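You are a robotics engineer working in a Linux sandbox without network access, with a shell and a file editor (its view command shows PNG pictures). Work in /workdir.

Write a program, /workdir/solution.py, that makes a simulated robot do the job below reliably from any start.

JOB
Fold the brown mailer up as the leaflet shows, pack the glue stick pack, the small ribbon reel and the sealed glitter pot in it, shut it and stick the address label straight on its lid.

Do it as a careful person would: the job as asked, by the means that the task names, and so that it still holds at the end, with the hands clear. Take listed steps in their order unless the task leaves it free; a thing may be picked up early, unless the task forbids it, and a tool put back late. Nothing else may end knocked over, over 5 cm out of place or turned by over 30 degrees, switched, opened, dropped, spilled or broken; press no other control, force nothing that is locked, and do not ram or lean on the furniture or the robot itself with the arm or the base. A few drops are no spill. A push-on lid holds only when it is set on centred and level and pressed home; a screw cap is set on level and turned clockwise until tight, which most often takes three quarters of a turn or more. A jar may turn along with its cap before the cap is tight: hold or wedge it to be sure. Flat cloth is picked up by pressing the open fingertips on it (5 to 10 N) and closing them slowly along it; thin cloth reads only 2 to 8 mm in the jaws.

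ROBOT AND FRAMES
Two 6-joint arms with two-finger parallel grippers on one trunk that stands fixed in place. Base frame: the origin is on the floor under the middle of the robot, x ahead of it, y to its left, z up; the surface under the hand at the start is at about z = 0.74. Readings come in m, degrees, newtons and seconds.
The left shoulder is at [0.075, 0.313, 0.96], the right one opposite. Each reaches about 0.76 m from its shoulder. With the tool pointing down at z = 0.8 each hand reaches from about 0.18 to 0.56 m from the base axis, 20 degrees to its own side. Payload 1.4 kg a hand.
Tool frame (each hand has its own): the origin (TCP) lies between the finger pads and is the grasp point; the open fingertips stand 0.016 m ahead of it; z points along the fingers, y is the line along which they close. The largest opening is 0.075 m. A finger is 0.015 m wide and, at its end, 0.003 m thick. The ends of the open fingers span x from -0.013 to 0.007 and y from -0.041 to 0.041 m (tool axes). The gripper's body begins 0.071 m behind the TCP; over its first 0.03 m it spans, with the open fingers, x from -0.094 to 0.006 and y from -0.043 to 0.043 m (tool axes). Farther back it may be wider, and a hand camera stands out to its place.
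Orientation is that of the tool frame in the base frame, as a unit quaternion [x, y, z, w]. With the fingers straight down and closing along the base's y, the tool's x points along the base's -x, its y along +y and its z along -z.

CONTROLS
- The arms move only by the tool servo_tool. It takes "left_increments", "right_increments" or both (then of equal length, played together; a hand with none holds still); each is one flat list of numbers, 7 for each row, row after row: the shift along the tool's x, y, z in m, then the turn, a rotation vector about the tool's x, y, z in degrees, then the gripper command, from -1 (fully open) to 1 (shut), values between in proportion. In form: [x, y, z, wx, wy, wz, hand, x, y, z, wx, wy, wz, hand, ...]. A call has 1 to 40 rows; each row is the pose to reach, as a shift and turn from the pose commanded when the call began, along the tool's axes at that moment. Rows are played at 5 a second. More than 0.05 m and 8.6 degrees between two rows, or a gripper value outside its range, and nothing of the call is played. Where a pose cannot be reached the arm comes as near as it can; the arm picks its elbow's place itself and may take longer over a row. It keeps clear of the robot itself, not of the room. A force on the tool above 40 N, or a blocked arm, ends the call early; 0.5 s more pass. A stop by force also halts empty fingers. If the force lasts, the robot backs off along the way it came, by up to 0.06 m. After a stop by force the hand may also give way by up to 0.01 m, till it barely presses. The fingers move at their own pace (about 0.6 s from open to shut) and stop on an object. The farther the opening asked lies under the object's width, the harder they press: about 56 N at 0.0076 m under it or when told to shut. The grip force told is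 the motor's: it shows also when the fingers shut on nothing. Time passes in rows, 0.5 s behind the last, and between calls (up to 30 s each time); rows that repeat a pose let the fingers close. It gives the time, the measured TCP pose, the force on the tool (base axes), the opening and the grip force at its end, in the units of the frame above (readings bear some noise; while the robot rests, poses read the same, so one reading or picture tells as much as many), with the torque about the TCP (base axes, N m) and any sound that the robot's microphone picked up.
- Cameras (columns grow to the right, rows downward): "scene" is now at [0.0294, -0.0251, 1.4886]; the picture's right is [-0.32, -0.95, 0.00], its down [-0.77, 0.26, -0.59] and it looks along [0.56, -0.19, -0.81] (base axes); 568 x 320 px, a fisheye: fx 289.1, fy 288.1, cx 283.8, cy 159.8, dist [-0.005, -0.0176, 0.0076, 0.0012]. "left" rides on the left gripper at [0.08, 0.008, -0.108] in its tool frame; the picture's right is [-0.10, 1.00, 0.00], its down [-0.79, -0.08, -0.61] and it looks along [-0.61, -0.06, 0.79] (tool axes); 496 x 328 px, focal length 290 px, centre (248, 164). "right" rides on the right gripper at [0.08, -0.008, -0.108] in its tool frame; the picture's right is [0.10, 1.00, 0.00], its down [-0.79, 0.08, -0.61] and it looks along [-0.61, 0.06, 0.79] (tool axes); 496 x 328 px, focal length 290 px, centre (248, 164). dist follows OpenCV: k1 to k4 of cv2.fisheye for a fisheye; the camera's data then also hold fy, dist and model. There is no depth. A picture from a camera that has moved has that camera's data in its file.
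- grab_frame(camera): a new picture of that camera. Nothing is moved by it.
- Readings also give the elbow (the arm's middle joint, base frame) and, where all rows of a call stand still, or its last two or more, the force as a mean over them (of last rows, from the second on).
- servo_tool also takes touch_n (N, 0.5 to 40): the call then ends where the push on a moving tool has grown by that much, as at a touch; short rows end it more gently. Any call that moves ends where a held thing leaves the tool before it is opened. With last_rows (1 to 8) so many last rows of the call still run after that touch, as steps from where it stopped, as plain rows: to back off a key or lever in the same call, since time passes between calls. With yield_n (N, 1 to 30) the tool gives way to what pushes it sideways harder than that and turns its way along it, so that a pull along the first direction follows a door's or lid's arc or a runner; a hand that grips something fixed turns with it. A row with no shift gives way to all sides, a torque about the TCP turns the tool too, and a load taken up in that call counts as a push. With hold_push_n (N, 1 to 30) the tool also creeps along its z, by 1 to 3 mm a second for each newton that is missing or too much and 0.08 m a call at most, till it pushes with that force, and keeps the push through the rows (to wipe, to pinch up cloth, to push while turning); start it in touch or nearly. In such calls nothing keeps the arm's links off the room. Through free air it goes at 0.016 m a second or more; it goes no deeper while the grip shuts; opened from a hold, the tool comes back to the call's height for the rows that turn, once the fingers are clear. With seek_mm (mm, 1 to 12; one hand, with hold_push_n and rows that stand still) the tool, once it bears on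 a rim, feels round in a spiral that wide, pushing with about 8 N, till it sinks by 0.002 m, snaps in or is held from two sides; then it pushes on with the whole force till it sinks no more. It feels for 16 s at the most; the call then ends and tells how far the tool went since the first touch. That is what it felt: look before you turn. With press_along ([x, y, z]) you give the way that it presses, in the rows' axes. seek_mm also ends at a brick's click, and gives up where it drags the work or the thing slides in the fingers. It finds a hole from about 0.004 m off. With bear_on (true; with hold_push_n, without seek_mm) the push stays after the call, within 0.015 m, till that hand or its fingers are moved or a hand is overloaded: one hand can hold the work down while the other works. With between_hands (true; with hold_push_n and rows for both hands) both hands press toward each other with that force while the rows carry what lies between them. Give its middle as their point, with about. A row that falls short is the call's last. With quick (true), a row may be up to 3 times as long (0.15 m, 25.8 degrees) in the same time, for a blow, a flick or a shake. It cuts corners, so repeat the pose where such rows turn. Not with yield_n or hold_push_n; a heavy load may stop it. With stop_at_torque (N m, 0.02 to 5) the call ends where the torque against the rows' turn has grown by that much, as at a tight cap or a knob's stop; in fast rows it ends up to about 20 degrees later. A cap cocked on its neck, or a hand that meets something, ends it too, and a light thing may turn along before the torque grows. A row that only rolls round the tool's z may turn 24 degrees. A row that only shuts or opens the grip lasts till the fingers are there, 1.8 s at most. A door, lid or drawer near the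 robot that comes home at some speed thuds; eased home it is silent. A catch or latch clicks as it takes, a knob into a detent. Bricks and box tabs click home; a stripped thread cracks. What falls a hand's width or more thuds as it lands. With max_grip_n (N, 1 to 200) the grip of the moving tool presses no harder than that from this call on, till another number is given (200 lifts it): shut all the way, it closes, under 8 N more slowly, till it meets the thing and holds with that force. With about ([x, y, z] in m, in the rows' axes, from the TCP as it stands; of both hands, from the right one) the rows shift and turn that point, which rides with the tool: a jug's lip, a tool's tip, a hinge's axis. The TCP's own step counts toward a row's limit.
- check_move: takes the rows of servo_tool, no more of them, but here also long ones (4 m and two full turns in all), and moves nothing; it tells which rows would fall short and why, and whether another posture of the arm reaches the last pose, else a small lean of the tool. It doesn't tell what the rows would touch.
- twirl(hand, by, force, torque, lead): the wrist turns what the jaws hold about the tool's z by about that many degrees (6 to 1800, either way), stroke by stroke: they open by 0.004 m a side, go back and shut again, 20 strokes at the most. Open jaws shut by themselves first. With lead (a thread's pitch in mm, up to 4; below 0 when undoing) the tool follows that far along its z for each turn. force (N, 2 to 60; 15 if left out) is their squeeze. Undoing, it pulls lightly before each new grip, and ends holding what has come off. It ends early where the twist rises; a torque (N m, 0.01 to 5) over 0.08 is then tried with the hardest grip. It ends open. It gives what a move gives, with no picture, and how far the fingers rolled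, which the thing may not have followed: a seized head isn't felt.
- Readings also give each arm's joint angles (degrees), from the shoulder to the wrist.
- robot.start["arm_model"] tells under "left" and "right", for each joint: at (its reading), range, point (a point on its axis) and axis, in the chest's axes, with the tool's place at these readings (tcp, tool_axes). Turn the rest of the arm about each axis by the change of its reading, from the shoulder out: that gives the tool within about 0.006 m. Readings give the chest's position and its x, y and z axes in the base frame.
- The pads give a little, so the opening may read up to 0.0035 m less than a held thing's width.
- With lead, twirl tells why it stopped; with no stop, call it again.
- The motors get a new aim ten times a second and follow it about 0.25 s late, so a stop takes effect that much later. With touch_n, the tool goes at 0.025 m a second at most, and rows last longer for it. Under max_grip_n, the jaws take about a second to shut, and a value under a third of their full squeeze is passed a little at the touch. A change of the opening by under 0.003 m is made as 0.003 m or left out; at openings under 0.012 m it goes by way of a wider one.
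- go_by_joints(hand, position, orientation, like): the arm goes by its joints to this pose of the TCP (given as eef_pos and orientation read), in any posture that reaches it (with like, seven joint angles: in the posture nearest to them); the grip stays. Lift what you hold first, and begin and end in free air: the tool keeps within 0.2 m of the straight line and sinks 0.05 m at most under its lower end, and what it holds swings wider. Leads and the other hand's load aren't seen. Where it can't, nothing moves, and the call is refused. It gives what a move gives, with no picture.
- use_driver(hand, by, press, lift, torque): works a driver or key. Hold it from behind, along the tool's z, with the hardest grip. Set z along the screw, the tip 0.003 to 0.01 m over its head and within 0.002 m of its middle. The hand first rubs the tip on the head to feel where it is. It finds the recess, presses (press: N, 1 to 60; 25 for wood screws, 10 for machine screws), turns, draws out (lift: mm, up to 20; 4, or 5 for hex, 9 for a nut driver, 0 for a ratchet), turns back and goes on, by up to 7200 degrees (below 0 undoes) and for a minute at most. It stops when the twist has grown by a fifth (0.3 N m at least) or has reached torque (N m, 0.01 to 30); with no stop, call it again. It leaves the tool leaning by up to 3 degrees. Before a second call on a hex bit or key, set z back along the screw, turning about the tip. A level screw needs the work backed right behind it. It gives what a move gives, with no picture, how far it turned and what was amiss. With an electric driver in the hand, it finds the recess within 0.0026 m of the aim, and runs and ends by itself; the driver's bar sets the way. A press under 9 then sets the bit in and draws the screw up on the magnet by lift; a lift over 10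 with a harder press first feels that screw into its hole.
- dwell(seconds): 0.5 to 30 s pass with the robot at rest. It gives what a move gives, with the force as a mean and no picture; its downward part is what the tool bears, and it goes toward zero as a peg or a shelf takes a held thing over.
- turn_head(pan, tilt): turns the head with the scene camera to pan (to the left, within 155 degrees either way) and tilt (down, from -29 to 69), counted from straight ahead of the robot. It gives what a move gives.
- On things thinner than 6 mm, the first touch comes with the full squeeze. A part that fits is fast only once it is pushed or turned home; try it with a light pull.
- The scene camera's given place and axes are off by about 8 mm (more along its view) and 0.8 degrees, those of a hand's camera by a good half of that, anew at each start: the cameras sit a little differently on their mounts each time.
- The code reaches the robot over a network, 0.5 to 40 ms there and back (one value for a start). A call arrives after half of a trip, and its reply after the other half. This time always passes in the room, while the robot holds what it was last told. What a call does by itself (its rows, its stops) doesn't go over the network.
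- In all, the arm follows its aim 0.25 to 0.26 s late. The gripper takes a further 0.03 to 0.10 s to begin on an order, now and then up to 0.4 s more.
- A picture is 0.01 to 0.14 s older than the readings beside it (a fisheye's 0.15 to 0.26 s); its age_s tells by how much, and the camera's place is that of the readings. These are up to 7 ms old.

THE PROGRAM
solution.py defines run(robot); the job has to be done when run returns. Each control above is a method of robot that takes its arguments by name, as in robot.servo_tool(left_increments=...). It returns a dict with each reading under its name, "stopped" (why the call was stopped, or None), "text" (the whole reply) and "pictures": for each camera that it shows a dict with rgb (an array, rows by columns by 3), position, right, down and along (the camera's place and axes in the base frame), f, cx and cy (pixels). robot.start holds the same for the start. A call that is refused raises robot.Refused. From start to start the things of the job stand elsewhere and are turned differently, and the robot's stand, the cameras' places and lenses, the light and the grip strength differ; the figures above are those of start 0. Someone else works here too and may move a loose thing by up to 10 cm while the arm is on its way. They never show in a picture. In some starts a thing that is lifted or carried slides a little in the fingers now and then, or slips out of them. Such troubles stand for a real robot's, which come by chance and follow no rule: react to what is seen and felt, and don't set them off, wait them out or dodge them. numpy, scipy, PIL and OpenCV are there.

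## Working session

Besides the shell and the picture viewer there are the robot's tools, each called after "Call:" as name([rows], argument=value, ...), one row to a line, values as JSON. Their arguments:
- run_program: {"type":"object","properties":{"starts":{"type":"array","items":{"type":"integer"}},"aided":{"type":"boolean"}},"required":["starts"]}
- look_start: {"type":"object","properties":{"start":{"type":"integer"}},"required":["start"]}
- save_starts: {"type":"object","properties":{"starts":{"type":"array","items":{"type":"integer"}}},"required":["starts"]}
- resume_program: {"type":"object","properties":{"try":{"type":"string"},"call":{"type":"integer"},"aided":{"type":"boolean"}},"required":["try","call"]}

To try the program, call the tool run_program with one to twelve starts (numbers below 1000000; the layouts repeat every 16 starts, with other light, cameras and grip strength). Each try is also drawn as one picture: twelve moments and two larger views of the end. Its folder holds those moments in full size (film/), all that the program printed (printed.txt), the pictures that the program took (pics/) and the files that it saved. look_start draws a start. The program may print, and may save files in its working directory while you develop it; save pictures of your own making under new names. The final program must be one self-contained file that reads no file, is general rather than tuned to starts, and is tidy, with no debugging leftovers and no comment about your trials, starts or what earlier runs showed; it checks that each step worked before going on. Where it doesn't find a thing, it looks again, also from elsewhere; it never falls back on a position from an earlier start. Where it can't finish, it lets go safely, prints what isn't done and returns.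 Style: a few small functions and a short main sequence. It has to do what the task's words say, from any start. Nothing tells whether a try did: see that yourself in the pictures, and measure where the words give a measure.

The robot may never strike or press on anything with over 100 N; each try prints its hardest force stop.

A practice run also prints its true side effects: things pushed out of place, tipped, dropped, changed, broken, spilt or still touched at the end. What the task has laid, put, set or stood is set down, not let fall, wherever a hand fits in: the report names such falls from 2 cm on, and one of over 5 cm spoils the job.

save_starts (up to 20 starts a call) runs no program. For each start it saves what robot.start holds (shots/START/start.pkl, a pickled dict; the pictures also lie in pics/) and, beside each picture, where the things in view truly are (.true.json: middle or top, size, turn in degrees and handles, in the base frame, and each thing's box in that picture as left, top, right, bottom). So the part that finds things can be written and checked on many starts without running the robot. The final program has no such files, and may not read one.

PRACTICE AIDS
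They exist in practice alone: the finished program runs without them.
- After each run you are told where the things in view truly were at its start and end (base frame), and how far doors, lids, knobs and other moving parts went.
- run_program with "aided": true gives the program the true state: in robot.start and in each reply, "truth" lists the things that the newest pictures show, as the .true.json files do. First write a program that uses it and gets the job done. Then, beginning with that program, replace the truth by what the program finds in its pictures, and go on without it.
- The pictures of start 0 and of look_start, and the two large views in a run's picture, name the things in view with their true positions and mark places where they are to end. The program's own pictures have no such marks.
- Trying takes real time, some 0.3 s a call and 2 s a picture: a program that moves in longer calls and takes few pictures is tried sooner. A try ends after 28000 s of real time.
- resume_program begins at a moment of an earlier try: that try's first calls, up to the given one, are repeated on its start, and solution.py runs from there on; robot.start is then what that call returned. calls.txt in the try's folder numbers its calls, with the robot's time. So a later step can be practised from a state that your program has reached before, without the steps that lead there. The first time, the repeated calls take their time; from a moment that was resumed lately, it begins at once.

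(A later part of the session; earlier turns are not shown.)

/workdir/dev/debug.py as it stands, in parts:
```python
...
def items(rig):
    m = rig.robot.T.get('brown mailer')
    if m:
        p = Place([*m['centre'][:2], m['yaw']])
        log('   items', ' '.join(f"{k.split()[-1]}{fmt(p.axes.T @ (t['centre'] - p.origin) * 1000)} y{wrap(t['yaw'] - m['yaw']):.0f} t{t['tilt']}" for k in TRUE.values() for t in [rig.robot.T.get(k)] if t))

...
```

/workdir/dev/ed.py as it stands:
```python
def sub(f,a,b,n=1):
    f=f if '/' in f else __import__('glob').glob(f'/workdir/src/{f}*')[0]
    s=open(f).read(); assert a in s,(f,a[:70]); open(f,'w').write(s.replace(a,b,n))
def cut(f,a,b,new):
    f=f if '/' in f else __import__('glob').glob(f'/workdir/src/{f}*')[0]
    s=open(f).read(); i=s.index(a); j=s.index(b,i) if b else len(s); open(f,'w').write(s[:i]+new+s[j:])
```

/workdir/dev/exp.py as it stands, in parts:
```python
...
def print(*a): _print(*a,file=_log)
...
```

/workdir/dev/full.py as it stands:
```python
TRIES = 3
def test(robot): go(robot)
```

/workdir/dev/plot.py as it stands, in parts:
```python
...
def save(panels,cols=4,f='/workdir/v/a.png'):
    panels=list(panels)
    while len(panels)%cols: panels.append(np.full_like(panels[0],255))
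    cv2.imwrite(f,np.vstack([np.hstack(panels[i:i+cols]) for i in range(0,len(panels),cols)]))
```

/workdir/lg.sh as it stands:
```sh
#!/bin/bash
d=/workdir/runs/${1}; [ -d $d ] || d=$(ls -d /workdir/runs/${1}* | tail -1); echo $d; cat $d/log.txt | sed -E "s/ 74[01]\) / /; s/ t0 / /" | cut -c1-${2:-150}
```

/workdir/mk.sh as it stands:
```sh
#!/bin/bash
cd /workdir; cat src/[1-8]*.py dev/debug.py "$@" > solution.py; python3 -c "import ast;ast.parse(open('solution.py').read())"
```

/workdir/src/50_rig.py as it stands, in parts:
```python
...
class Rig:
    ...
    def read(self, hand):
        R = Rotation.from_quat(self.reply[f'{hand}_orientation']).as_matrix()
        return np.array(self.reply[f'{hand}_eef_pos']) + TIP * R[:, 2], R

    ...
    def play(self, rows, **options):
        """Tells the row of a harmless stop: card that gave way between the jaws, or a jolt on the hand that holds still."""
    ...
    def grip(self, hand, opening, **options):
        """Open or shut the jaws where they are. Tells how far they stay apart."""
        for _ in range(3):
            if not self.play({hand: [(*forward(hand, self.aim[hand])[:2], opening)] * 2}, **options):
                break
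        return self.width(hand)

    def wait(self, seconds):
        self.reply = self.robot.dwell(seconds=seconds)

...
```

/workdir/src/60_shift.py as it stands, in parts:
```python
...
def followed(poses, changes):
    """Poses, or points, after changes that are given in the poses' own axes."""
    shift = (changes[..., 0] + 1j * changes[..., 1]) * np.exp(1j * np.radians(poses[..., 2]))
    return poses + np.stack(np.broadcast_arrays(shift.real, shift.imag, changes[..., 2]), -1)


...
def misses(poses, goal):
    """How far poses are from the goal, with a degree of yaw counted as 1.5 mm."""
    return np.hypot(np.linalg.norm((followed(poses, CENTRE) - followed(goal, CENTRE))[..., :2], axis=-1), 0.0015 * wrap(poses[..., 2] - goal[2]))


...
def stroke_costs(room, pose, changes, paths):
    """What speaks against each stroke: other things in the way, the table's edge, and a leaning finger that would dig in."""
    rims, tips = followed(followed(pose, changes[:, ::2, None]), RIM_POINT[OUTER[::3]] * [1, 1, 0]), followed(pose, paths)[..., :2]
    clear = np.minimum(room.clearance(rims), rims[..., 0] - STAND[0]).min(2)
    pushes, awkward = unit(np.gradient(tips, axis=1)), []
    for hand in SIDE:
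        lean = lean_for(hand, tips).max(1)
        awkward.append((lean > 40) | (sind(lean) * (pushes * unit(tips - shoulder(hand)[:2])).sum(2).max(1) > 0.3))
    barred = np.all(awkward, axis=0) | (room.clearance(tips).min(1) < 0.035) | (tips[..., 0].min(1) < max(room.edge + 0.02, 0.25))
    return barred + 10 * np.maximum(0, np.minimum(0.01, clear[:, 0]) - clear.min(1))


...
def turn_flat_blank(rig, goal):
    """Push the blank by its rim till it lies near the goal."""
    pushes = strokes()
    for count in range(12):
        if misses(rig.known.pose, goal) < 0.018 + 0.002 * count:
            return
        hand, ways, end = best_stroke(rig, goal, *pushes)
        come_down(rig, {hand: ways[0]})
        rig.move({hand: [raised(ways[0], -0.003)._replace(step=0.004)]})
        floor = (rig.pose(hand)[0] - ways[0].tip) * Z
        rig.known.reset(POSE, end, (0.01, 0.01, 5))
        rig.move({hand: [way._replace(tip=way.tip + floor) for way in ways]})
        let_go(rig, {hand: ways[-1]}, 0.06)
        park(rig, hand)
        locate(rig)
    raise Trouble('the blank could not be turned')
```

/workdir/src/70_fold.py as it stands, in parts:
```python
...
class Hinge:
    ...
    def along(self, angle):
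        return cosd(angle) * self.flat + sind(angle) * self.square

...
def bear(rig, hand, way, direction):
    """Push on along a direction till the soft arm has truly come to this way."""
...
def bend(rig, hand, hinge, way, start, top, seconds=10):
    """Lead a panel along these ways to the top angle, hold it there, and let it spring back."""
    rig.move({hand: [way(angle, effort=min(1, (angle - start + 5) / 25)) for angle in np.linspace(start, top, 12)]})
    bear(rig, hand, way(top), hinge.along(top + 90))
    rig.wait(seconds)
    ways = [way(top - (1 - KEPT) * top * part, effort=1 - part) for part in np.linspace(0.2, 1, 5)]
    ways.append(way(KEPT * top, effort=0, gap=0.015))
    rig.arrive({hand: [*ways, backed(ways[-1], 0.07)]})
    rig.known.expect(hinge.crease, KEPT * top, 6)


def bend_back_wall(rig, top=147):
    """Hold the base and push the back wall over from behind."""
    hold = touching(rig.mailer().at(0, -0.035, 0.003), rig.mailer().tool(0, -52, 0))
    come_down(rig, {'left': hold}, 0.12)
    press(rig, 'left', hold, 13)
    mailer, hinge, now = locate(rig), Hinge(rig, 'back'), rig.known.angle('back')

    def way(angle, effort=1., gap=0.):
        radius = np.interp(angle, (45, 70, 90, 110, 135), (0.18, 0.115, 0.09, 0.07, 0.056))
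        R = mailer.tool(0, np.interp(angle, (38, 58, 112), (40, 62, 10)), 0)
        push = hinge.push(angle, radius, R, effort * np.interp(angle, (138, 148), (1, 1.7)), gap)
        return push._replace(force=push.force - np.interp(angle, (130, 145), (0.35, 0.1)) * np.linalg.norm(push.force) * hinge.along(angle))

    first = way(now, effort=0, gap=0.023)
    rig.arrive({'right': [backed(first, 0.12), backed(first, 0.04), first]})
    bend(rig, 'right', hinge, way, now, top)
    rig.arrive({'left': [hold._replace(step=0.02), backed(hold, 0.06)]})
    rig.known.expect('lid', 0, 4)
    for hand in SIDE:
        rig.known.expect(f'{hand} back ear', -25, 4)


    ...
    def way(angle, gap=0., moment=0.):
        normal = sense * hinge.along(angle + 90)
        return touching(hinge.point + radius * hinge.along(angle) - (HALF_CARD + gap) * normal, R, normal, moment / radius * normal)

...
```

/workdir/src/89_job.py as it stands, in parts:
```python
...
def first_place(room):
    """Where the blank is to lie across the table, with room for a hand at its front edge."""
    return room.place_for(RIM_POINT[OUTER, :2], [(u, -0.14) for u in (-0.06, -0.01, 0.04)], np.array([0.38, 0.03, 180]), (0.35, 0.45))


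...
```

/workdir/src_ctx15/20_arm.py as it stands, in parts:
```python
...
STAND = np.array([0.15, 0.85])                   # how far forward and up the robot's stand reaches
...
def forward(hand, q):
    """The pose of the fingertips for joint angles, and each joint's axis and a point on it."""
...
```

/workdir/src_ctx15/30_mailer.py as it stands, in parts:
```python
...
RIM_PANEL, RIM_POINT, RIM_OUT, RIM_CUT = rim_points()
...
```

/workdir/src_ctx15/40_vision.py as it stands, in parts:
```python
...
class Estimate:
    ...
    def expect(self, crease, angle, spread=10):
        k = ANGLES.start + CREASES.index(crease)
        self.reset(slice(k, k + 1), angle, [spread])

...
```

```bash
cd /workdir && ./lg.sh 103_start58 260 | grep -n -A14 -- "-- 17" | cut -c1-300 | head -40; ./lg.sh 103_start58 260 | grep -B12 "587 retreat" | cut -c1-260; for d in runs/103_*; do echo $d; grep -A3 -E "spot right label" $d/log.txt | cut -c1-130 | head -4; done
```

```text
438:-- 17 sticking the label on
439-574 overlook_lid: l(-27 -9 189) e(3 1 4) F(-4 -3 -2) w0 | (418 -70 -85 
440-576   look left ok n163 0.61 dtip(-0 2 -1) (412 -72 -85) front=88~0 back=90~0 lid=95~1 flap=90~2 LfrontE=83~1 LbackE=90~1 Louter=90~0 Ltop=90~1 Linner=84~1 Lwing=89~1 RfrontE=84~1 RbackE=88~1 Router=89~0 Rtop=90~1 Rinner=79~1 Rwing=87~1 | (418 -70 -85 
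441-577   spot left label: None | (312 -443 815) y-110 t0
442-580   spot scene label: (310 -447 815) y-109.9 f0.95 | (312 -443 815) y-110 t0
443-581 peel_label: r(368 -197 139) e(-0 1 -1) F(-0 1 1) w30 | (418 -70 -85 
444-583   spot right label: (304 -449 817) y-110.2 f0.97 | (312 -443 815) y-110 t0
445-584 peel_label: r(358 -166 76) e(-1 0 0) F(1 -1 0) w30 | (418 -70 -85 
446-   >> stopped in row 1 (right hand): the force on the tool passed its limit at 40 N (the readings are from after the stop); the commanded pose is now the measured one
447-   TROUBLE a move ended early: stopped in row 1 (right hand): the force on the tool passed its limit at 40 N (the readings are from after the stop); the commanded pose is now the measured one
448-587 retreat: l(-61 -27 258) e(-0 -1 -0) F(0 -0 -2) w0 | (418 -70 -85 
449-589 retreat: r(355 -166 147) e(-1 0 -0) F(-1 -0 -1) w0 | (418 -70 -85 
450-595   look scene ok n171 0.85  (414 -71 -85) front=88~0 back=90~0 lid=96~1 flap=90~2 LfrontE=83~1 LbackE=90~1 Louter=90~0 Ltop=90~1 Linner=84~1 Lwing=89~1 RfrontE=84~1 RbackE=88~1 Router=89~0 Rtop=90~1 Rinner=79~1 Rwing=87~1 | (418 -70 -85 
451-595   look left ok n201 0.73 dtip(0 -1 0) (414 -71 -85) front=88~0 back=90~0 lid=96~1 flap=90~2 LfrontE=83~1 LbackE=90~1 Louter=90~0 Ltop=90~1 Linner=84~1 Lwing=89~1 RfrontE=84~1 RbackE=88~1 Router=89~0 Rtop=90~1 Rinner=79~1 Rwing=87~1 | (418 -70 -85 
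452-595   look right ok n199 0.74 dtip(0 0 0) (414 -71 -85) front=88~0 back=90~0 lid=95~1 flap=90~2 LfrontE=83~1 LbackE=90~1 Louter=90~0 Ltop=90~1 Linner=84~1 Lwing=89~1 RfrontE=84~1 RbackE=88~1 Router=89~0 Rtop=90~1 Rinner=79~1 Rwing=87~1 | (418 -70 -85 
573 SURVEY lid 91>95/92 cpu0.7
== s17: call 573, t=0 s, real 1948 s
-- 17 sticking the label on
574 overlook_lid: l(-27 -9 189) e(3 1 4) F(-4 -3 -2) w0 | (418 -70 -85 
576   look left ok n163 0.61 dtip(-0 2 -1) (412 -72 -85) front=88~0 back=90~0 lid=95~1 flap=90~2 LfrontE=83~1 LbackE=90~1 Louter=90~0 Ltop=90~1 Linner=84~1 Lwing=89~1 RfrontE=84~1 RbackE=88~1 Router=89~0 Rtop=90~1 Rinner=79~1 Rwing=87~1 | (418 -70 -85 
577   spot left label: None | (312 -443 815) y-110 t0
580   spot scene label: (310 -447 815) y-109.9 f0.95 | (312 -443 815) y-110 t0
581 peel_label: r(368 -197 139) e(-0 1 -1) F(-0 1 1) w30 | (418 -70 -85 
583   spot right label: (304 -449 817) y-110.2 f0.97 | (312 -443 815) y-110 t0
584 peel_label: r(358 -166 76) e(-1 0 0) F(1 -1 0) w30 | (418 -70 -85 
   >> stopped in row 1 (right hand): the force on the tool passed its limit at 40 N (the readings are from after the stop); the commanded pose is now the measured one
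   TROUBLE a move ended early: stopped in row 1 (right hand): the force on the tool passed its limit at 40 N (the readings are from after the stop); the commanded pose is now the measured one
587 retreat: l(-61 -27 258) e(-0 -1 -0) F(0 -0 -2) w0 | (418 -70 -85 
runs/103_start34
590   spot right label: (389 -495 818) y-103.2 f0.95 | (395 -485 815) y-103 t0
591 peel_label: r(346 -50 77) e(-1 2 0) F(-1 -2 -0) w30 | (408 -141 741) -88 t0 
593 grip r(346 -50 88) F(0 -1 2) w0.2/59N | (408 -141 741) -88 t0 
594 peel_label: r(349 -52 165) e(2 1 3) F(-1 1 -2) w0 | (408 -141 741) -88 t0 
runs/103_start36
618   spot right label: (320 -379 819) y-58.9 f0.98 | (322 -377 815) y-59 t0
619 peel_label: r(387 -127 77) e(-1 -2 -2) F(-1 -0 0) w30 | (407 -2 741) -87 t0 
621 grip r(386 -127 94) F(2 -3 7) w0.4/50N | (407 -2 741) -87 t0 
622 peel_label: r(389 -122 165) e(1 4 1) F(1 1 -1) w0 | (407 -2 741) -87 t0 
runs/103_start41
596   spot right label: (494 -299 815) y-123.0 f0.97 | (488 -289 815) y-122 t0
597 peel_label: r(299 40 76) e(1 3 2) F(-1 -1 3) w30 | (413 12 741) -87 t0 
599 grip r(297 39 81) F(-1 -2 2) w0.3/50N | (413 12 741) -87 t0 
600 peel_label: r(298 37 160) e(1 -0 0) F(-0 -0 -2) w0 | (413 12 741) -87 t0 
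runs/103_start45
634   spot right label: (435 -329 816) y-96.4 f0.96 | (439 -329 815) y-97 t0
635 peel_label: r(319 -27 74) e(2 1 -1) F(-0 -1 1) w30 | (420 -17 741) -86 t0 
637 grip r(318 -26 79) F(-1 -2 4) w0.3/60N | (420 -17 741) -86 t0 
638 peel_label: r(318 -28 162) e(1 1 2) F(1 1 -2) w0 | (420 -17 741) -86 t0 
runs/103_start49
580   spot right label: (560 -497 818) y-64.7 f0.98 | (565 -491 815) y-65 t0
581 peel_label: r(355 146 81) e(1 2 3) F(-3 -3 2) w30 | (434 -144 741) -95 t0 
584 grip r(354 147 83) F(-1 -2 0) w0.3/59N | (434 -144 741) -95 t0 
585 peel_label: r(352 143 164) e(-1 -1 2) F(4 4 2) w0 | (434 -144 741) -95 t0 
runs/103_start53
runs/103_start58
583   spot right label: (304 -449 817) y-110.2 f0.97 | (312 -443 815) y-110 t0
584 peel_label: r(358 -166 76) e(-1 0 0) F(1 -1 0) w30 | (418 -70 741) -85 t0 
   >> stopped in row 1 (right hand): the force on the tool passed its limit at 40 N (the readings are from after the stop); the co
   TROUBLE a move ended early: stopped in row 1 (right hand): the force on the tool passed its limit at 40 N (the readings are fro
runs/103_start59
643   spot right label: (396 -323 816) y-58.1 f1.00 | (386 -323 815) y-58 t0
644 peel_label: r(326 -54 75) e(0 0 0) F(-0 -0 0) w30 | (400 -15 741) -86 t0 
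646 grip r(326 -53 82) F(1 0 3) w0.2/52N | (400 -15 741) -86 t0 
647 peel_label: r(325 -53 159) e(-1 2 -1) F(-0 -0 -1) w0 | (400 -15 741) -86 t0 
runs/103_start60
runs/103_start62
602   spot right label: (350 -337 817) y-86.8 f0.95 | (352 -329 815) y-85 t0
603 peel_label: r(338 -110 77) e(0 1 0) F(-1 -0 1) w30 | (421 3 741) -87 t0 
605 grip r(337 -109 83) F(-0 -1 2) w0.4/58N | (421 3 741) -87 t0 
606 peel_label: r(337 -111 165) e(-1 0 3) F(-1 1 -2) w0 | (421 3 741) -87 t0 
runs/103_start69
625   spot right label: (364 -400 817) y-74.1 f0.96 | (361 -404 815) y-75 t0
626 peel_label: r(314 -87 75) e(0 2 -1) F(-1 -0 -0) w30 | (409 -97 741) -86 t0 
628 grip r(314 -86 83) F(1 -1 3) w0.3/52N | (409 -97 741) -86 t0 
629 peel_label: r(314 -87 163) e(0 1 2) F(-1 -1 -2) w0 | (409 -97 741) -86 t0 
runs/103_start75
632   spot right label: (389 -328 817) y-59.7 f0.98 | (387 -323 815) y-59 t0
633 peel_label: r(326 -67 77) e(-0 0 0) F(3 0 0) w30 | (411 -15 741) -86 t0 
635 grip r(326 -66 84) F(1 -1 2) w0.3/52N | (411 -15 741) -86 t0 
636 peel_label: r(325 -65 162) e(-1 2 1) F(3 1 -2) w0 | (411 -15 741) -86 t0 
```

```bash
cd /workdir && python3 - <<'E'
import pickle,numpy as np,glob
from PIL import Image
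for s,c in ((58,583),(36,618),(49,580)):
    d=pickle.load(open(f'runs/103_start{s}/view{c:04d}.pkl','rb'))
    for k,t in d['truth'].items():
        if 'label' in k or 'feeder' in k: print(s,k,{a:b for a,b in t.items() if a not in('box',)})
d=pickle.load(open('runs/103_start58/view0583.pkl','rb'))
Image.fromarray(d['picture']['rgb']).resize((992,656)).save('tmp_a.png')
E
ls runs/103_start58 | grep -v view | head -50; ls runs/103_start58/pics | tail -20; grep -n "^58[3-6]" runs/103_start58/calls.txt | cut -c1-400
```

```text
58 address label {'name': 'address label', 'centre': [0.312, -0.443, 0.815], 'size': [0.05, 0.075, 0.0], 'yaw': -110.0, 'tilt': 0, 'foot_top_z': [0.815, 0.816]}
58 label feeder {'name': 'label feeder', 'centre': [0.355, -0.459, 0.777], 'size': [0.12, 0.118, 0.075], 'yaw': -110.0, 'tilt': 0, 'foot_top_z': [0.74, 0.815]}
36 address label {'name': 'address label', 'centre': [0.322, -0.377, 0.815], 'size': [0.05, 0.075, 0.0], 'yaw': -59.0, 'tilt': 0, 'foot_top_z': [0.815, 0.816]}
36 label feeder {'name': 'label feeder', 'centre': [0.361, -0.354, 0.777], 'size': [0.12, 0.118, 0.075], 'yaw': -59.0, 'tilt': 0, 'foot_top_z': [0.74, 0.815]}
49 address label {'name': 'address label', 'centre': [0.565, -0.491, 0.815], 'size': [0.05, 0.075, 0.0], 'yaw': -65.0, 'tilt': 0, 'foot_top_z': [0.815, 0.816]}
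49 label feeder {'name': 'label feeder', 'centre': [0.606, -0.472, 0.777], 'size': [0.12, 0.118, 0.075], 'yaw': -65.0, 'tilt': 0, 'foot_top_z': [0.74, 0.815]}
calls.txt
film
film.png
log.txt
mark_s0.pkl
mark_s1.pkl
mark_s10.pkl
mark_s11.pkl
mark_s12.pkl
mark_s13.pkl
mark_s14.pkl
mark_s15.pkl
mark_s16.pkl
mark_s17.pkl
mark_s2.pkl
mark_s3.pkl
mark_s4.pkl
mark_s5.pkl
mark_s6.pkl
mark_s7.pkl
mark_s8.pkl
mark_s9.pkl
pics
printed.txt
solution.py
survey0048.pkl
survey0111.pkl
survey0132.pkl
survey0144.pkl
survey0149.pkl
survey0176.pkl
survey0201.pkl
survey0226.pkl
survey0245.pkl
survey0308.pkl
survey0327.pkl
survey0374.pkl
survey0406.pkl
survey0439.pkl
survey0461.pkl
survey0487.pkl
survey0513.pkl
survey0537.pkl
survey0573.pkl
survey0595.pkl
survey0613.pkl
643_right.json
643_right.png
647_left.json
647_left.png
648_left.json
648_left.png
652_scene.json
652_scene.png
659_scene.json
659_scene.png
660_left.json
660_left.png
661_right.json
661_right.png
665_left.json
665_left.png
666_left.json
666_left.png
669_scene.json
669_scene.png
583:583 1007.1 s grab_frame
584:584 1009.7 s servo_tool
585:585 1010.7 s dwell
586:586 1012.1 s servo_tool
```

View /workdir/tmp_a.png

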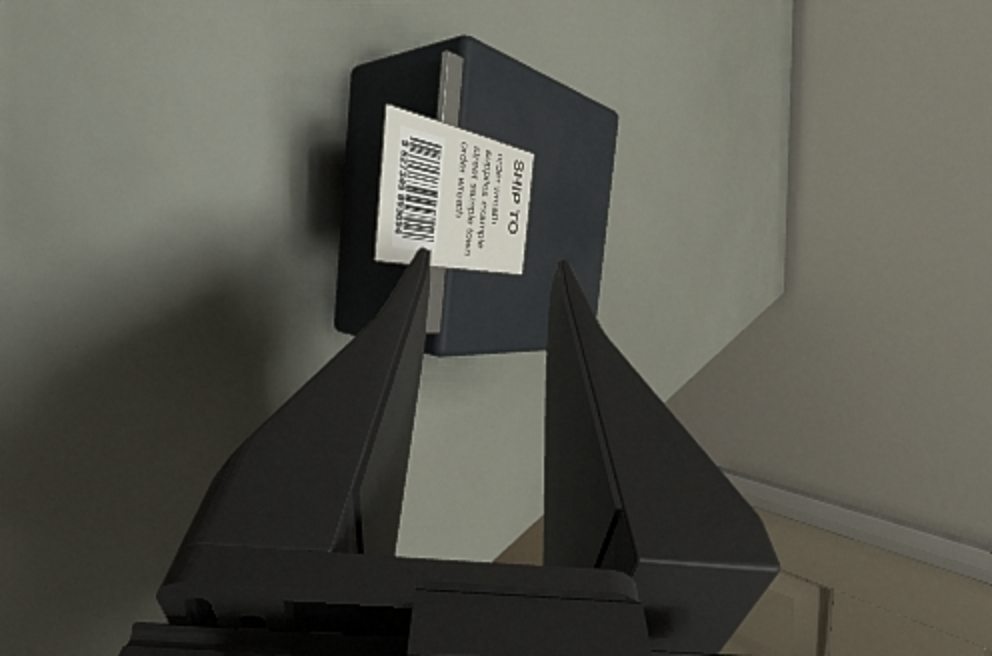

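```bash
cd /workdir && cp -r src src_ctx16 && cat dev/pl.py && cat src/10_geometry.py | head -30 && cat src/75_sides.py src/80_lid.py && grep -n "bend(rig" src/*.py
```

```text
exec(open('/workdir/dev/dry2.py').read().split("if __name__")[0].replace("exec(open('/workdir/dev/dry.py').read().split(\"if __name__\")[0])","") if False else open('/workdir/dev/dry2.py').read().rsplit("if __name__",1)[0])
ims=[]
for s in map(int,sys.argv[1:]):
    room,state=room_of(s); g1,g2=first_place(room),second_place(room); print(s,(g1[:2]*1000).round(),(g2[:2]*1000).round(),'left clear',room.clearance(np.array([Place(g2).at(-.197,v) for v in (-.046,0,.046)])).min().round(3))
    im=np.dstack([np.uint8(np.where(room.distance>0,255,120))]*3); im=cv2.resize(im,None,fx=2,fy=2,interpolation=0)
    px=lambda P:np.int32((P[:,:2]-room.CORNER)/room.CELL*2)[:,::-1]
    for g,col in (g1,(0,160,0)),(g2,(0,0,255)):
        R,t,_=fold(g,[88 if n=='back' else 0 for n in CREASES])
        for n,Q,tt in zip(NAMES,R,t): cv2.polylines(im,[px(PANELS[n].outline@Q.T+tt)],True,col,1)
    if 1:
        P=room.way_round(g1,g2)
        for u in -.197,.197:
            for v in -.045,.045: cv2.polylines(im,[px(np.array([Place(p).at(u,v) for p in P]))],False,(255,0,0),1)
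    im=im[:290,60:540][::-1,::-1].copy(); cv2.putText(im,str(s),(5,20),0,.7,(0,0,0),2); ims.append(im)
while len(ims)%4: ims.append(ims[0]*0)
cv2.imwrite('/workdir/tmp_pl.png',np.vstack([np.hstack(ims[i:i+4]) for i in range(0,len(ims),4)]))
"""Fold the mailer, pack the three items, shut it and stick the address label on its lid.

Lengths are in metres and angles in degrees. The mailer's own axes are u (to its right), v (from the
front wall to the lid) and w (up). Its pose, its crease angles and the errors of both arms and of all
cameras are estimated together by fitting a model of the blank to the edges seen in the pictures.
"""
import re
from collections import namedtuple

import cv2
import numpy as np
from scipy.ndimage import map_coordinates
from scipy.optimize import least_squares
from scipy.spatial.transform import Rotation

TABLE = 0.74
SIDE = {'left': 1, 'right': -1}
OTHER = {'left': 'right', 'right': 'left'}
X, Y, Z = np.eye(3)
DOWN = np.diag([-1., 1, -1])
DIRECTIONS = [v / np.linalg.norm(v) for v in np.argwhere(np.ones((3, 3, 3))) - 1 if v.any()]


class Trouble(Exception):
    """A step did not go as planned."""


# ---------------------------------------------------------------- geometry

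def sind(a):


# ---------------------------------------------------------------- rolling the side walls

def jaws(mailer, inner, outer, push=(0, 0), v=-11, forward=29):
    """The way that puts the two fingertips at these places (u, w, in mm) and pushes with this force (u, w)."""
    (u, w), (du, dw) = np.add(inner, outer) / 2000, np.subtract(outer, inner)
    return Way(mailer.at(u, v / 1000, w), mailer.tool(np.degrees(np.arctan2(-dw, du)), -forward, 270), np.hypot(du, dw) / 1000,
               push[0] * mailer.u + push[1] * Z, 0.01)


def start_side(rig, hand):
    """Hold a side wall down and tip the mailer toward it by the front wall, which leaves the side standing off the table."""
    mailer, lifter, hinge = rig.mailer(hand), OTHER[hand], Hinge(rig, f'{hand} outer')
    hold = touching(mailer.at(0.13, -0.025, 0.003), mailer.tool(25, -32, 270))
    turns = [spin(angle * np.cross(Z, mailer.u)) for angle in np.linspace(0, 40, 6)]
    for lean in 40, 47:
        tip, R = mailer.at(-0.045, -0.0515, 0.033), mailer.tool(-lean, 0, 180)
        ways = [Way(hinge.point + turn @ (tip - hinge.point), turn @ R, step=0.015) for turn in turns]
        if rig.reaches(lifter, ways):
            break
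    beside = ways[0]._replace(opening=0.035)
    rig.arrive({hand: [raised(hold, 0.09), raised(hold, 0.012)], lifter: [raised(beside, 0.07), beside]})
    press(rig, hand, hold, 15)
    if rig.grip(lifter, 0) < 0.001:
        raise Trouble('the front wall was missed')
    rig.move({lifter: [way._replace(force=Z) for way in ways]})
    rig.wait(10)
    rig.move({lifter: ways[:2:-1]})
    let_go(rig, {hand: hold})
    rig.move({lifter: ways[2::-1]})
    rig.grip(lifter, beside.opening)
    let_go(rig, {lifter: beside}, 0.07)
    rig.known.expect(hinge.crease, 23, 5)


def raise_side(rig, hand):
    """Put a pad under the edge of the side wall and lift it nearly upright."""
    over = lambda mailer: Way(mailer.at(0.176, -0.02, 0.012), mailer.tool(8, -20, 270), 0.06)
    rig.arrive({hand: [raised(over(rig.mailer(hand)), 0.09)]})
    rig.glance(hand)
    mailer, hinge = rig.mailer(hand), Hinge(rig, f'{hand} outer', -0.02)

    def way(angle, lean, opening, newtons=1.5):
        R, normal = mailer.tool(lean, -20, 270), hinge.along(angle + 90)
        pad = hinge.point + 0.092 * hinge.along(angle) - (HALF_CARD + 0.0165 * np.tan(np.radians(max(0, 90 - lean - angle)))) * normal
        return Way(pad - opening / 2 * hinge.outer(R), R, opening, newtons * normal, 0.012)

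    rig.arrive({hand: [raised(over(mailer), 0.012)]})
    rig.move({hand: [way(22, 22, 0.06, 0), way(30, 32, 0.055), way(45, 35, 0.045), way(60, 25, 0.035), way(78, 5, 0.03), way(60, 25, 0.03, 0.5)]})


def crease_top(rig, hand):
    """Take the inner wall up to the outer one between the jaws, and bend the stiff crease there alone."""
    mailer, hinge = rig.mailer(hand), Hinge(rig, f'{hand} outer', -0.024)

    def way(outer, top, depth, opening=0., newtons=0.):
        tip = hinge.point + 0.053 * hinge.along(outer) + depth * hinge.along(outer + top)
        return Way(tip, mailer.tool(90 - outer - top, -20, 270), opening, newtons * hinge.along(outer + 90), 0.01)

    deep = way(52, 2, 0.0025, 0.03)
    rig.move({hand: [way(52, 4, 0.03, 0.03), deep]})
    bear(rig, hand, deep, -hinge.along(54))
    if rig.grip(hand, 0) < 0.001:
        raise Trouble('the side wall was missed')
    for outer, top, n in (41, 20, -1.5), (28, 45, -2.5), (14, 78, -2.5):
        rig.move({hand: [way(outer, top, 0.003, 0, n)]})
    rig.move({hand: [way(40, 42, 0.003)]})
    rig.grip(hand, 0.025)
    rig.arrive({hand: [way(40, 42, 0.07, 0.025)]})
    rig.known.expect(f'{hand} outer', 40, 5)
    rig.known.expect(f'{hand} top', 42, 3)


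def roll_side(rig, hand):
    """Lead the inner wall over the ears and down, till its foot is between the jaws."""
    mailer = rig.mailer(hand)
    way = lambda *args: jaws(mailer, *args)
    first = way((186, 48), (195, 44))
    rig.arrive({hand: [raised(first, 0.065), first]})
    rig.move({hand: [way((160, 57), (170, 52)), way((135, 74), (153, 66)), way((108, 80), (140, 60), (-1, -0.5)), way((84, 68), (142, 26), (-1, -2))]})
    for step in (way((68, 70), (107, 36), (-2, -2)), way((54, 68), (91, 38), (-3, -2)), way((49, 52), (91, 30), (-1, -4)),
                 way((49, 30), (91, 22), (0, -3.5)), way((49, 14), (91, 14), (0, -2))):
        rig.move({hand: [step]})
        if (rig.pose(hand)[0] - step.tip) @ mailer.u > 0.02:
            raise Trouble('the side wall jammed')


def seat_tab(rig, hand):
    """Pinch the inner wall's foot to the outer wall, then draw it down so that its tab enters the slot. Tells where the wall stands."""
    mailer = rig.mailer(hand)
    way = lambda *args: jaws(mailer, *args)
    for push in (6, -7), (7, -9), (5, -11):
        shut, drawn = way((81, 15), (91, 15))._replace(opening=0.), way((81, 13), (97, 13), push)
        step_through(rig, hand, [way((60, 14), (91, 14)), shut])
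        if rig.width(hand) > 0.018:
            raise Trouble('the inner wall did not fold down')
        wall = (rig.pose(hand)[0] - mailer.origin) @ mailer.u - 0.001
        step_through(rig, hand, [drawn._replace(opening=0.), drawn, way((77, 11), (93, 11))])
        if rig.clicks:
            break
    last = way((72, 11), (98, 11))
    rig.grip(hand, last.opening)
    rig.arrive({hand: [backed(last, 0.075)]})
    return wall


def click_tab(rig, hand, wall):
    mailer = rig.mailer(hand)
    top = touching(mailer.at(wall - 0.001, -0.005, 0.058), mailer.tool(0, -29, 270))
    rig.arrive({hand: [raised(top, 0.025), raised(top, 0.012)]})
    press(rig, hand, top, 9)
    let_go(rig, {hand: top}, 0.04)


# ---------------------------------------------------------------- the lid

def hold_middle(rig, hand):
    """Press the base down between the folded wings."""
    mailer = rig.mailer(hand)
    hold = touching(mailer.at(0.003, 0.012, 0.003), mailer.tool(25, -25, 0))
    rig.arrive({hand: [backed(hold, 0.16), backed(hold, 0.07), raised(hold, 0.012)]})
    return press(rig, hand, hold, 18)


def trace(rig, hand, ways, farther=0.02):
    """Go through these ways, each time making up for what the soft arm fell short of the one before, but by only so much in x."""
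    extra = 0 * Z
    for way in ways:
        rig.move({hand: [way._replace(tip=way.tip + extra)]})
        extra = np.clip(extra + 0.7 * (way.tip + FLEX * way.force - rig.pose(hand)[0]), -0.02, (farther, 0.02, 0.02))


def bend_wing(rig, hand):
    """Push a wing round with one finger, while the lid leans forward under the push, and pinch it flat against the lid."""
    mailer, wing = rig.mailer(hand), f'{hand} wing'

    def way(angle, opening, effort=0., gap=0.):
        effort *= np.clip((angle - rig.known.angle(wing)) / 25, 0, 1)
        lean, radius = between(angle, (45, 70, 95, 145), ((11, 0.035), (6, 0.033), (0, 0.032), (0, 0.035)))
        push = Hinge(rig, wing, 0.153, {'lid': rig.known.angle('lid') + lean * min(1, effort)}).push(angle, radius, R, effort, gap)
        return push._replace(tip=push.tip + opening / 2 * R[:, 1] * np.sign(R[:, 1] @ mailer.v), opening=opening, step=0.015)

    for turn in 0, 5, 10:
        R = mailer.tool(45, -0.7 * turn, 180 + 1.4 * turn)
        if rig.reaches(hand, [way(0, 0.05), way(170, 0.)], 6):
            break
    rig.arrive({hand: [backed(way(0, 0.05, gap=0.016), 0.09)]})
    rig.glance(hand)
    rig.arrive({hand: [way(0, 0.05, gap=0.016)]})
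    trace(rig, hand, [way(angle, 0.05, effort) for angle, effort in ((15, 1.8), (30, 1.4), (43, 1.2), (56, 1), (70, 0.9), (85, 0.8), (100, 0.7))], 0.002)
    step_through(rig, hand, [way(120, 0.04, 0.4), way(145, 0.028), way(165, 0.014), way(168, 0.)])
    last = way(85, 0.05, gap=0.012)
    step_through(rig, hand, [way(145, 0.03), way(115, 0.045), last])
    rig.arrive({hand: [backed(last, 0.08)]})
    rig.known.expect(wing, 90, 3)


def hold_wall(rig, hand, newtons):
    """Press on the top of a side wall, clear of the lid."""
    aim = lambda mailer: touching(mailer.at(0.086, -0.02, 0.056), mailer.tool(32, -10, 270))
    rig.arrive({hand: [backed(aim(rig.mailer(hand)), 0.1), backed(aim(rig.mailer(hand)), 0.05)]})
    rig.glance(hand)
    hold = aim(rig.mailer(hand))
    rig.arrive({hand: [raised(hold, 0.012)]})
    rig.move({hand: [hold._replace(step=0.004), raised(hold, -0.004)._replace(step=0.004), hold._replace(force=-newtons * Z, step=0.012)]})
    if rig.pose(hand)[0][2] < hold.tip[2] - 0.02:
        raise Trouble('the finger slid off the side wall')
    return hold._replace(force=-newtons * Z, step=0.012)


def tilted(mailer, forward):
    """A tool that closes along v and leans to its own side, turned forward about the lid's crease."""
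    return spin(forward * np.cross(mailer.v, Z)) @ mailer.tool(34, 0, 0)


def bend_flap(rig, hand):
    """Take the tuck flap between the jaws and turn it forward, while the lid leans back to make room for the arm."""
    def way(lid, flap, effort=0., opening=0.):
        hinge = Hinge(rig, 'flap', 0, {'lid': lid})
        return Way(hinge.point + 0.012 * hinge.along(flap), tilted(rig.mailer(hand), lid + flap), opening, -4 * effort * hinge.square, 0.015)

    first, last = way(rig.known.angle('lid'), rig.known.angle('flap'), opening=0.05), way(-40, 57, opening=0.03)
    rig.arrive({hand: [backed(first, 0.06), first]})
    if rig.grip(hand, 0) < 0.001:
        raise Trouble('the flap was missed')
    rig.move({hand: [way(0, 20, 0.7), way(-15, 60, 1), way(-42, 85, 1), way(-70, 100, 1)]})
    rig.wait(10)
    rig.move({hand: [way(-55, 80, 0.5), last._replace(opening=0.)]})
    rig.grip(hand, last.opening)
    rig.arrive({hand: [backed(last, 0.08)]})
    rig.known.expect('lid', -36, 5)
    rig.known.expect('flap', 57, 6)


def astride(rig, lid, flap, closing=0., inward=0., gap=0.):
    """The way that puts one fingertip on the flap and the other on the lid, or level behind it, and turns the lid with a force."""
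    hinge = Hinge(rig, 'flap', -0.04, {'lid': lid})
    front = hinge.point + 0.034 * hinge.along(flap) - (HALF_CARD + gap) * hinge.along(flap + 90)
    across = hinge.point - 0.025 * hinge.flat - HALF_CARD * hinge.square - front
    across = max(0.012, across @ rig.mailer().v) * rig.mailer().v + max(0, across[2]) * Z
    R = tilted(rig.mailer(), max(np.degrees(np.arcsin(unit(across)[2])), 5 - 0.6 * lid))
    return Way(front + across / 2 - 0.004 * R[:, 2], R, min(OPEN, np.linalg.norm(across)), closing * hinge.square - inward * hinge.flat, 0.015)


def tuck_flap(rig):
    """Lower the lid by its flap, pinch the corner between them, and carry it down till the flap is inside the front wall."""
    way = lambda *args: astride(rig, *args)
    lid, flap = rig.known.angle('lid'), rig.known.angle('flap')
    if lid < 38:
        first = way(lid, flap, 0, 0, 0.022)
        stages = [((lid - 12) / 2, flap + 3, 0.4, 0.2), (-12, 63, 0.5, 0.3), (8, 72, 0.5, 1), (22, 85, 0.5, 1.7)]
        stages = [stage for stage in stages if stage[0] > lid] + [(24, 105, 0, 2.5), (27, 122, 0.5, 2.5), (40, 123, 1.5, 2.5)]
    else:  # the flap hangs over the front wall, and has to be drawn back by its tip
        first = way(lid, 172 - lid, 0, 0, 0.046)
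        stages = [(lid - 3, 170 - lid, 0, 1, 0.026), (45, 115, 0, 2, 0.008), (42, 123, 0.5, 2.5)]
    rig.arrive({'right': [backed(first, 0.07), first]})
    trace(rig, 'right', [way(*stage) for stage in stages + [(53, 123, 1.5, 2.5), (63, 123, 2, 2.5)]])
    last = on_lid(rig, 76, 8, 0.05, 7.5)
    step_through(rig, 'right', [way(68, 123, 3, 2.5), on_lid(rig, 70, 40, 0.033, 5), on_lid(rig, 73, 20, 0.035, 6.5), last])
    if rig.pose('right')[0][2] < last.tip[2] - 0.028:
        raise Trouble('the flap slipped away')


def on_lid(rig, lid, forward, opening, newtons):
    """The way in which the rear fingertip presses the lid down at this angle."""
    hinge, R = Hinge(rig, 'flap', -0.04, {'lid': lid}), tilted(rig.mailer(), forward)
    across = R[:, 1] * np.sign(R[:, 1] @ rig.mailer().v)
    return Way(hinge.point - 0.023 * hinge.flat - HALF_CARD * hinge.square - opening / 2 * across - 0.004 * R[:, 2], R, opening, -newtons * Z, 0.012)


def press_lid(rig):
    last = on_lid(rig, 90, 8, 0.05, 13)
    step_through(rig, 'right', [on_lid(rig, 82, 8, 0.05, 8), last])
    rig.wait(10)
    let_go(rig, {'right': last}, 0.06)
    rig.known.expect('lid', 91, 3)
    rig.known.expect('flap', 90, 3)
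src/70_fold.py:86:def bend(rig, hand, hinge, way, start, top, seconds=10):
src/70_fold.py:112:    bend(rig, 'right', hinge, way, now, top)
src/70_fold.py:185:    bend(rig, 'left', hinge, way, now, top)
src/70_fold.py:211:    bend(rig, hand, hinge, way, now, top)
```

```bash
cd /workdir && cat dev/bk.py; python3 dev/bk.py 103 | cut -c1-170; for d in runs/103_*; do echo -n "$d "; grep -A14 -- "-- 4 " $d/log.txt | head -0; grep -m1 "SURVEY.*LbackE" $d/log.txt | cut -c1-110; grep -m1 -o "LbackE=-[0-9]* .*" <(grep "bend:" $d/log.txt | grep "|.*LbackE=-" | sed 's/.*|//' | tac) ; done
```

```text
import glob,re,sys
for f in sorted(sum((glob.glob(f'/workdir/runs/{p}*/log.txt') for p in sys.argv[1:]),[])):
    t=open(f).read(); i=t.find('-- 1 folding the back'); j=t.find('== s2')
    if j<0: continue
    o=[]; b=0
    for l in t[i:j].split('\n'):
        if '|' in l:
            m=re.search(r' back=(\d+)',l.split('|')[-1]); b=m[1] if m else b
        m=re.match(r'\d+ (bend|bear): r\((\S+) (\S+) (\S+)\) e\((\S+) (\S+) (\S+)\) F\((\S+) (\S+) (\S+)\)',l)
        if m and int(m[4])<100: o.append(f'{b}(v{m[3]} w{m[4]} e{m[6]},{m[7]} F{m[9]},{m[10]})')
        if 'wait 10' in l: o.append(f'wait>{b}')
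    e=re.findall(r'RbackE=(-\d+)',''.join(l.split('|')[-1] for l in t[i:t.find('== s4')].split('\n') if '|' in l))
    print(f.split('/')[-2][:3]+f.split('/')[-2][9:],*o,'=>',b,'ear',e[-1:] )
10334 144(v-1 w41 e-9,8 F6,15) 148(v-3 w38 e-8,10 F7,16) 150(v-3 w37 e-7,11 F6,15) wait>156 => 93 ear ['-33']
10336 144(v-6 w44 e-14,11 F4,14) 147(v-7 w42 e-12,14 F8,14) 148(v-8 w41 e-11,15 F7,16) wait>152 => 90 ear ['-25']
10341 144(v-6 w44 e-14,12 F5,14) 147(v-7 w42 e-12,15 F7,16) 149(v-7 w41 e-10,16 F6,16) wait>155 => 92 ear ['-31']
10345 144(v-7 w44 e-15,11 F7,14) 147(v-9 w42 e-15,13 F6,13) 148(v-9 w41 e-14,14 F8,15) wait>153 => 91 ear ['-26']
10349 143(v1 w37 e-8,4 F6,12) 146(v-1 w35 e-7,4 F5,11) wait>147 => 87 ear ['-14']
10358 144(v-1 w40 e-9,7 F6,16) 147(v-3 w38 e-8,10 F7,14) 148(v-3 w38 e-8,11 F6,15) wait>152 => 91 ear ['-26']
10359 144(v-6 w42 e-14,9 F7,14) 146(v-7 w40 e-13,11 F7,13) wait>147 => 87 ear ['-14']
10360 144(v-2 w44 e-11,11 F6,14) 148(v-4 w41 e-8,15 F8,16) 151(v-5 w39 e-7,16 F8,16) wait>158 => 94 ear ['-38']
10362 144(v-2 w43 e-11,10 F7,13) 148(v-4 w40 e-9,13 F10,16) 149(v-5 w39 e-8,15 F8,15) wait>154 => 92 ear ['-29']
10369 145(v-4 w43 e-13,10 F5,15) 148(v-6 w40 e-11,12 F8,16) 150(v-7 w39 e-11,13 F6,17) wait>155 => 93 ear ['-32']
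10375 144(v-8 w45 e-16,13 F4,12) 147(v-9 w43 e-15,15 F7,15) 148(v-10 w42 e-14,16 F10,18) wait>152 => 91 ear ['-26']
runs/103_start34 182 SURVEY back 78>82/83 front 84>80/82 LbackE 89>88/88 LfrontE 89>84/86 cpu1.5
LbackE=-19 lid=-1 RbackE=-19
runs/103_start36 238 SURVEY back 74>81/83 front 86>81/83 LbackE 89>89/89 LfrontE 89>88/86 cpu1.5
LbackE=-20 RbackE=-20
runs/103_start41 188 SURVEY back 76>81/83 front 85>81/83 LbackE 89>88/90 LfrontE 89>81/83 cpu1.4
LbackE=-20 RbackE=-20
runs/103_start45 255 SURVEY back 75>80/82 front 85>80/82 LbackE 89>91/92 LfrontE 89>82/84 cpu1.5
LbackE=-19 lid=2 RbackE=-19
runs/103_start49 187 SURVEY back 72>77/78 front 84>79/81 LbackE 89>88/89 LfrontE 89>81/82 cpu1.5
LbackE=-17 lid=1 RbackE=-17
runs/103_start53 runs/103_start58 201 SURVEY back 75>81/82 front 85>81/82 LbackE 89>89/90 LfrontE 89>82/85 cpu1.4
LbackE=-19 RbackE=-19
runs/103_start59 240 SURVEY back 74>79/81 front 85>79/81 LbackE 89>84/89 LfrontE 89>82/84 cpu1.5
LbackE=-18 RbackE=-18
runs/103_start60 261 SURVEY back 78>85/87 front 84>79/81 LbackE 89>-39/-38 LfrontE 89>82/84 cpu1.6
LbackE=-40 LfrontE=89 Lwing=70
runs/103_start62 217 SURVEY back 76>81/84 front 84>79/81 LbackE 89>87/92 LfrontE 89>81/84 cpu1.4
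LbackE=-19 RbackE=-19
runs/103_start69 243 SURVEY back 76>80/83 front 84>79/81 LbackE 89>85/87 LfrontE 89>82/87 cpu1.4
LbackE=-21 RbackE=-21
runs/103_start75 249 SURVEY back 73>78/82 front 85>80/82 LbackE 89>88/92 LfrontE 89>80/83 cpu1.5
LbackE=-19 lid=2 RbackE=-19
```

```bash
cd /workdir && python3 - <<'E'
exec(open('/workdir/dev/ed.py').read())
sub('70','''def bend(rig, hand, hinge, way, start, top, seconds=10):''','''def bend(rig, hand, hinge, way, start, top, insist=True):''')
sub('70','''    bear(rig, hand, way(top), hinge.along(top + 90))
    rig.wait(seconds)''','''    if insist:
        bear(rig, hand, way(top), hinge.along(top + 90))
    rig.wait(10)''')
sub('70',"bend(rig, 'right', hinge, way, now, top)","bend(rig, 'right', hinge, way, now, top, insist=False)")
sub('70',"rig.known.expect(f'{hand} back ear', -25, 4)","rig.known.expect(f'{hand} back ear', -18, 5)")
sub('50','''        """Open or shut the jaws where they are. Tells how far they stay apart."""
        for _ in range(3):
            if not self.play({hand: [(*forward(hand, self.aim[hand])[:2], opening)] * 2}, **options):
                break
''','''        """Open or shut the jaws where they are, and again if a jolt halts them. Tells how far they stay apart."""
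        for _ in range(3):
            with suppress(Trouble):
                if not self.play({hand: [(*forward(hand, self.aim[hand])[:2], opening)] * 2}, **options):
                    break
''')
sub('10','from collections import namedtuple\n','from collections import namedtuple\nfrom contextlib import suppress\n')
sub('60','rims[..., 0] - STAND[0]).min(2)','rims[..., 0] - STAND[0] - 0.008).min(2)')
sub('60','''        if misses(rig.known.pose, goal) < 0.018 + 0.002 * count:
            return''','''        clear_of_stand = followed(rig.known.pose, RIM_POINT * [1, 1, 0])[:, 0].min() > STAND[0] + 0.014
        if misses(rig.known.pose, goal) < 0.018 + 0.002 * count and clear_of_stand:
            return''')
sub('89','(0.35, 0.45))','(0.38, 0.45))')
E
./mk.sh dev/full.py; timeout 550 python3 dev/pl.py 0 1 2 3 4 5 6 7 8 9 10 11 12 13 14 15
```

```text
0 [380.  30.] [400. -40.] left clear 0.061
1 [398. -70.] [ 398. -135.] left clear 0.03
2 [380. -55.] [ 390. -120.] left clear 0.03
3 [380.  15.] [390. -50.] left clear 0.028
4 [380.  30.] [395.  10.] left clear 0.048
5 [380. -35.] [390. -90.] left clear 0.012
6 [380.  50.] [395.  50.] left clear 0.032
7 [380.  30.] [400. -40.] left clear 0.036
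8 [380.  30.] [400. -40.] left clear 0.082
9 [380.  30.] [400.  10.] left clear 0.057
10 [380.  10.] [390. -60.] left clear 0.035
11 [385.  55.] [390.   0.] left clear 0.016
12 [380. -25.] [390. -85.] left clear 0.024
13 [380.  30.] [400.  -5.] left clear 0.056
14 [380.  35.] [400.  10.] left clear 0.012
15 [380. -15.] [400. -85.] left clear 0.036
```

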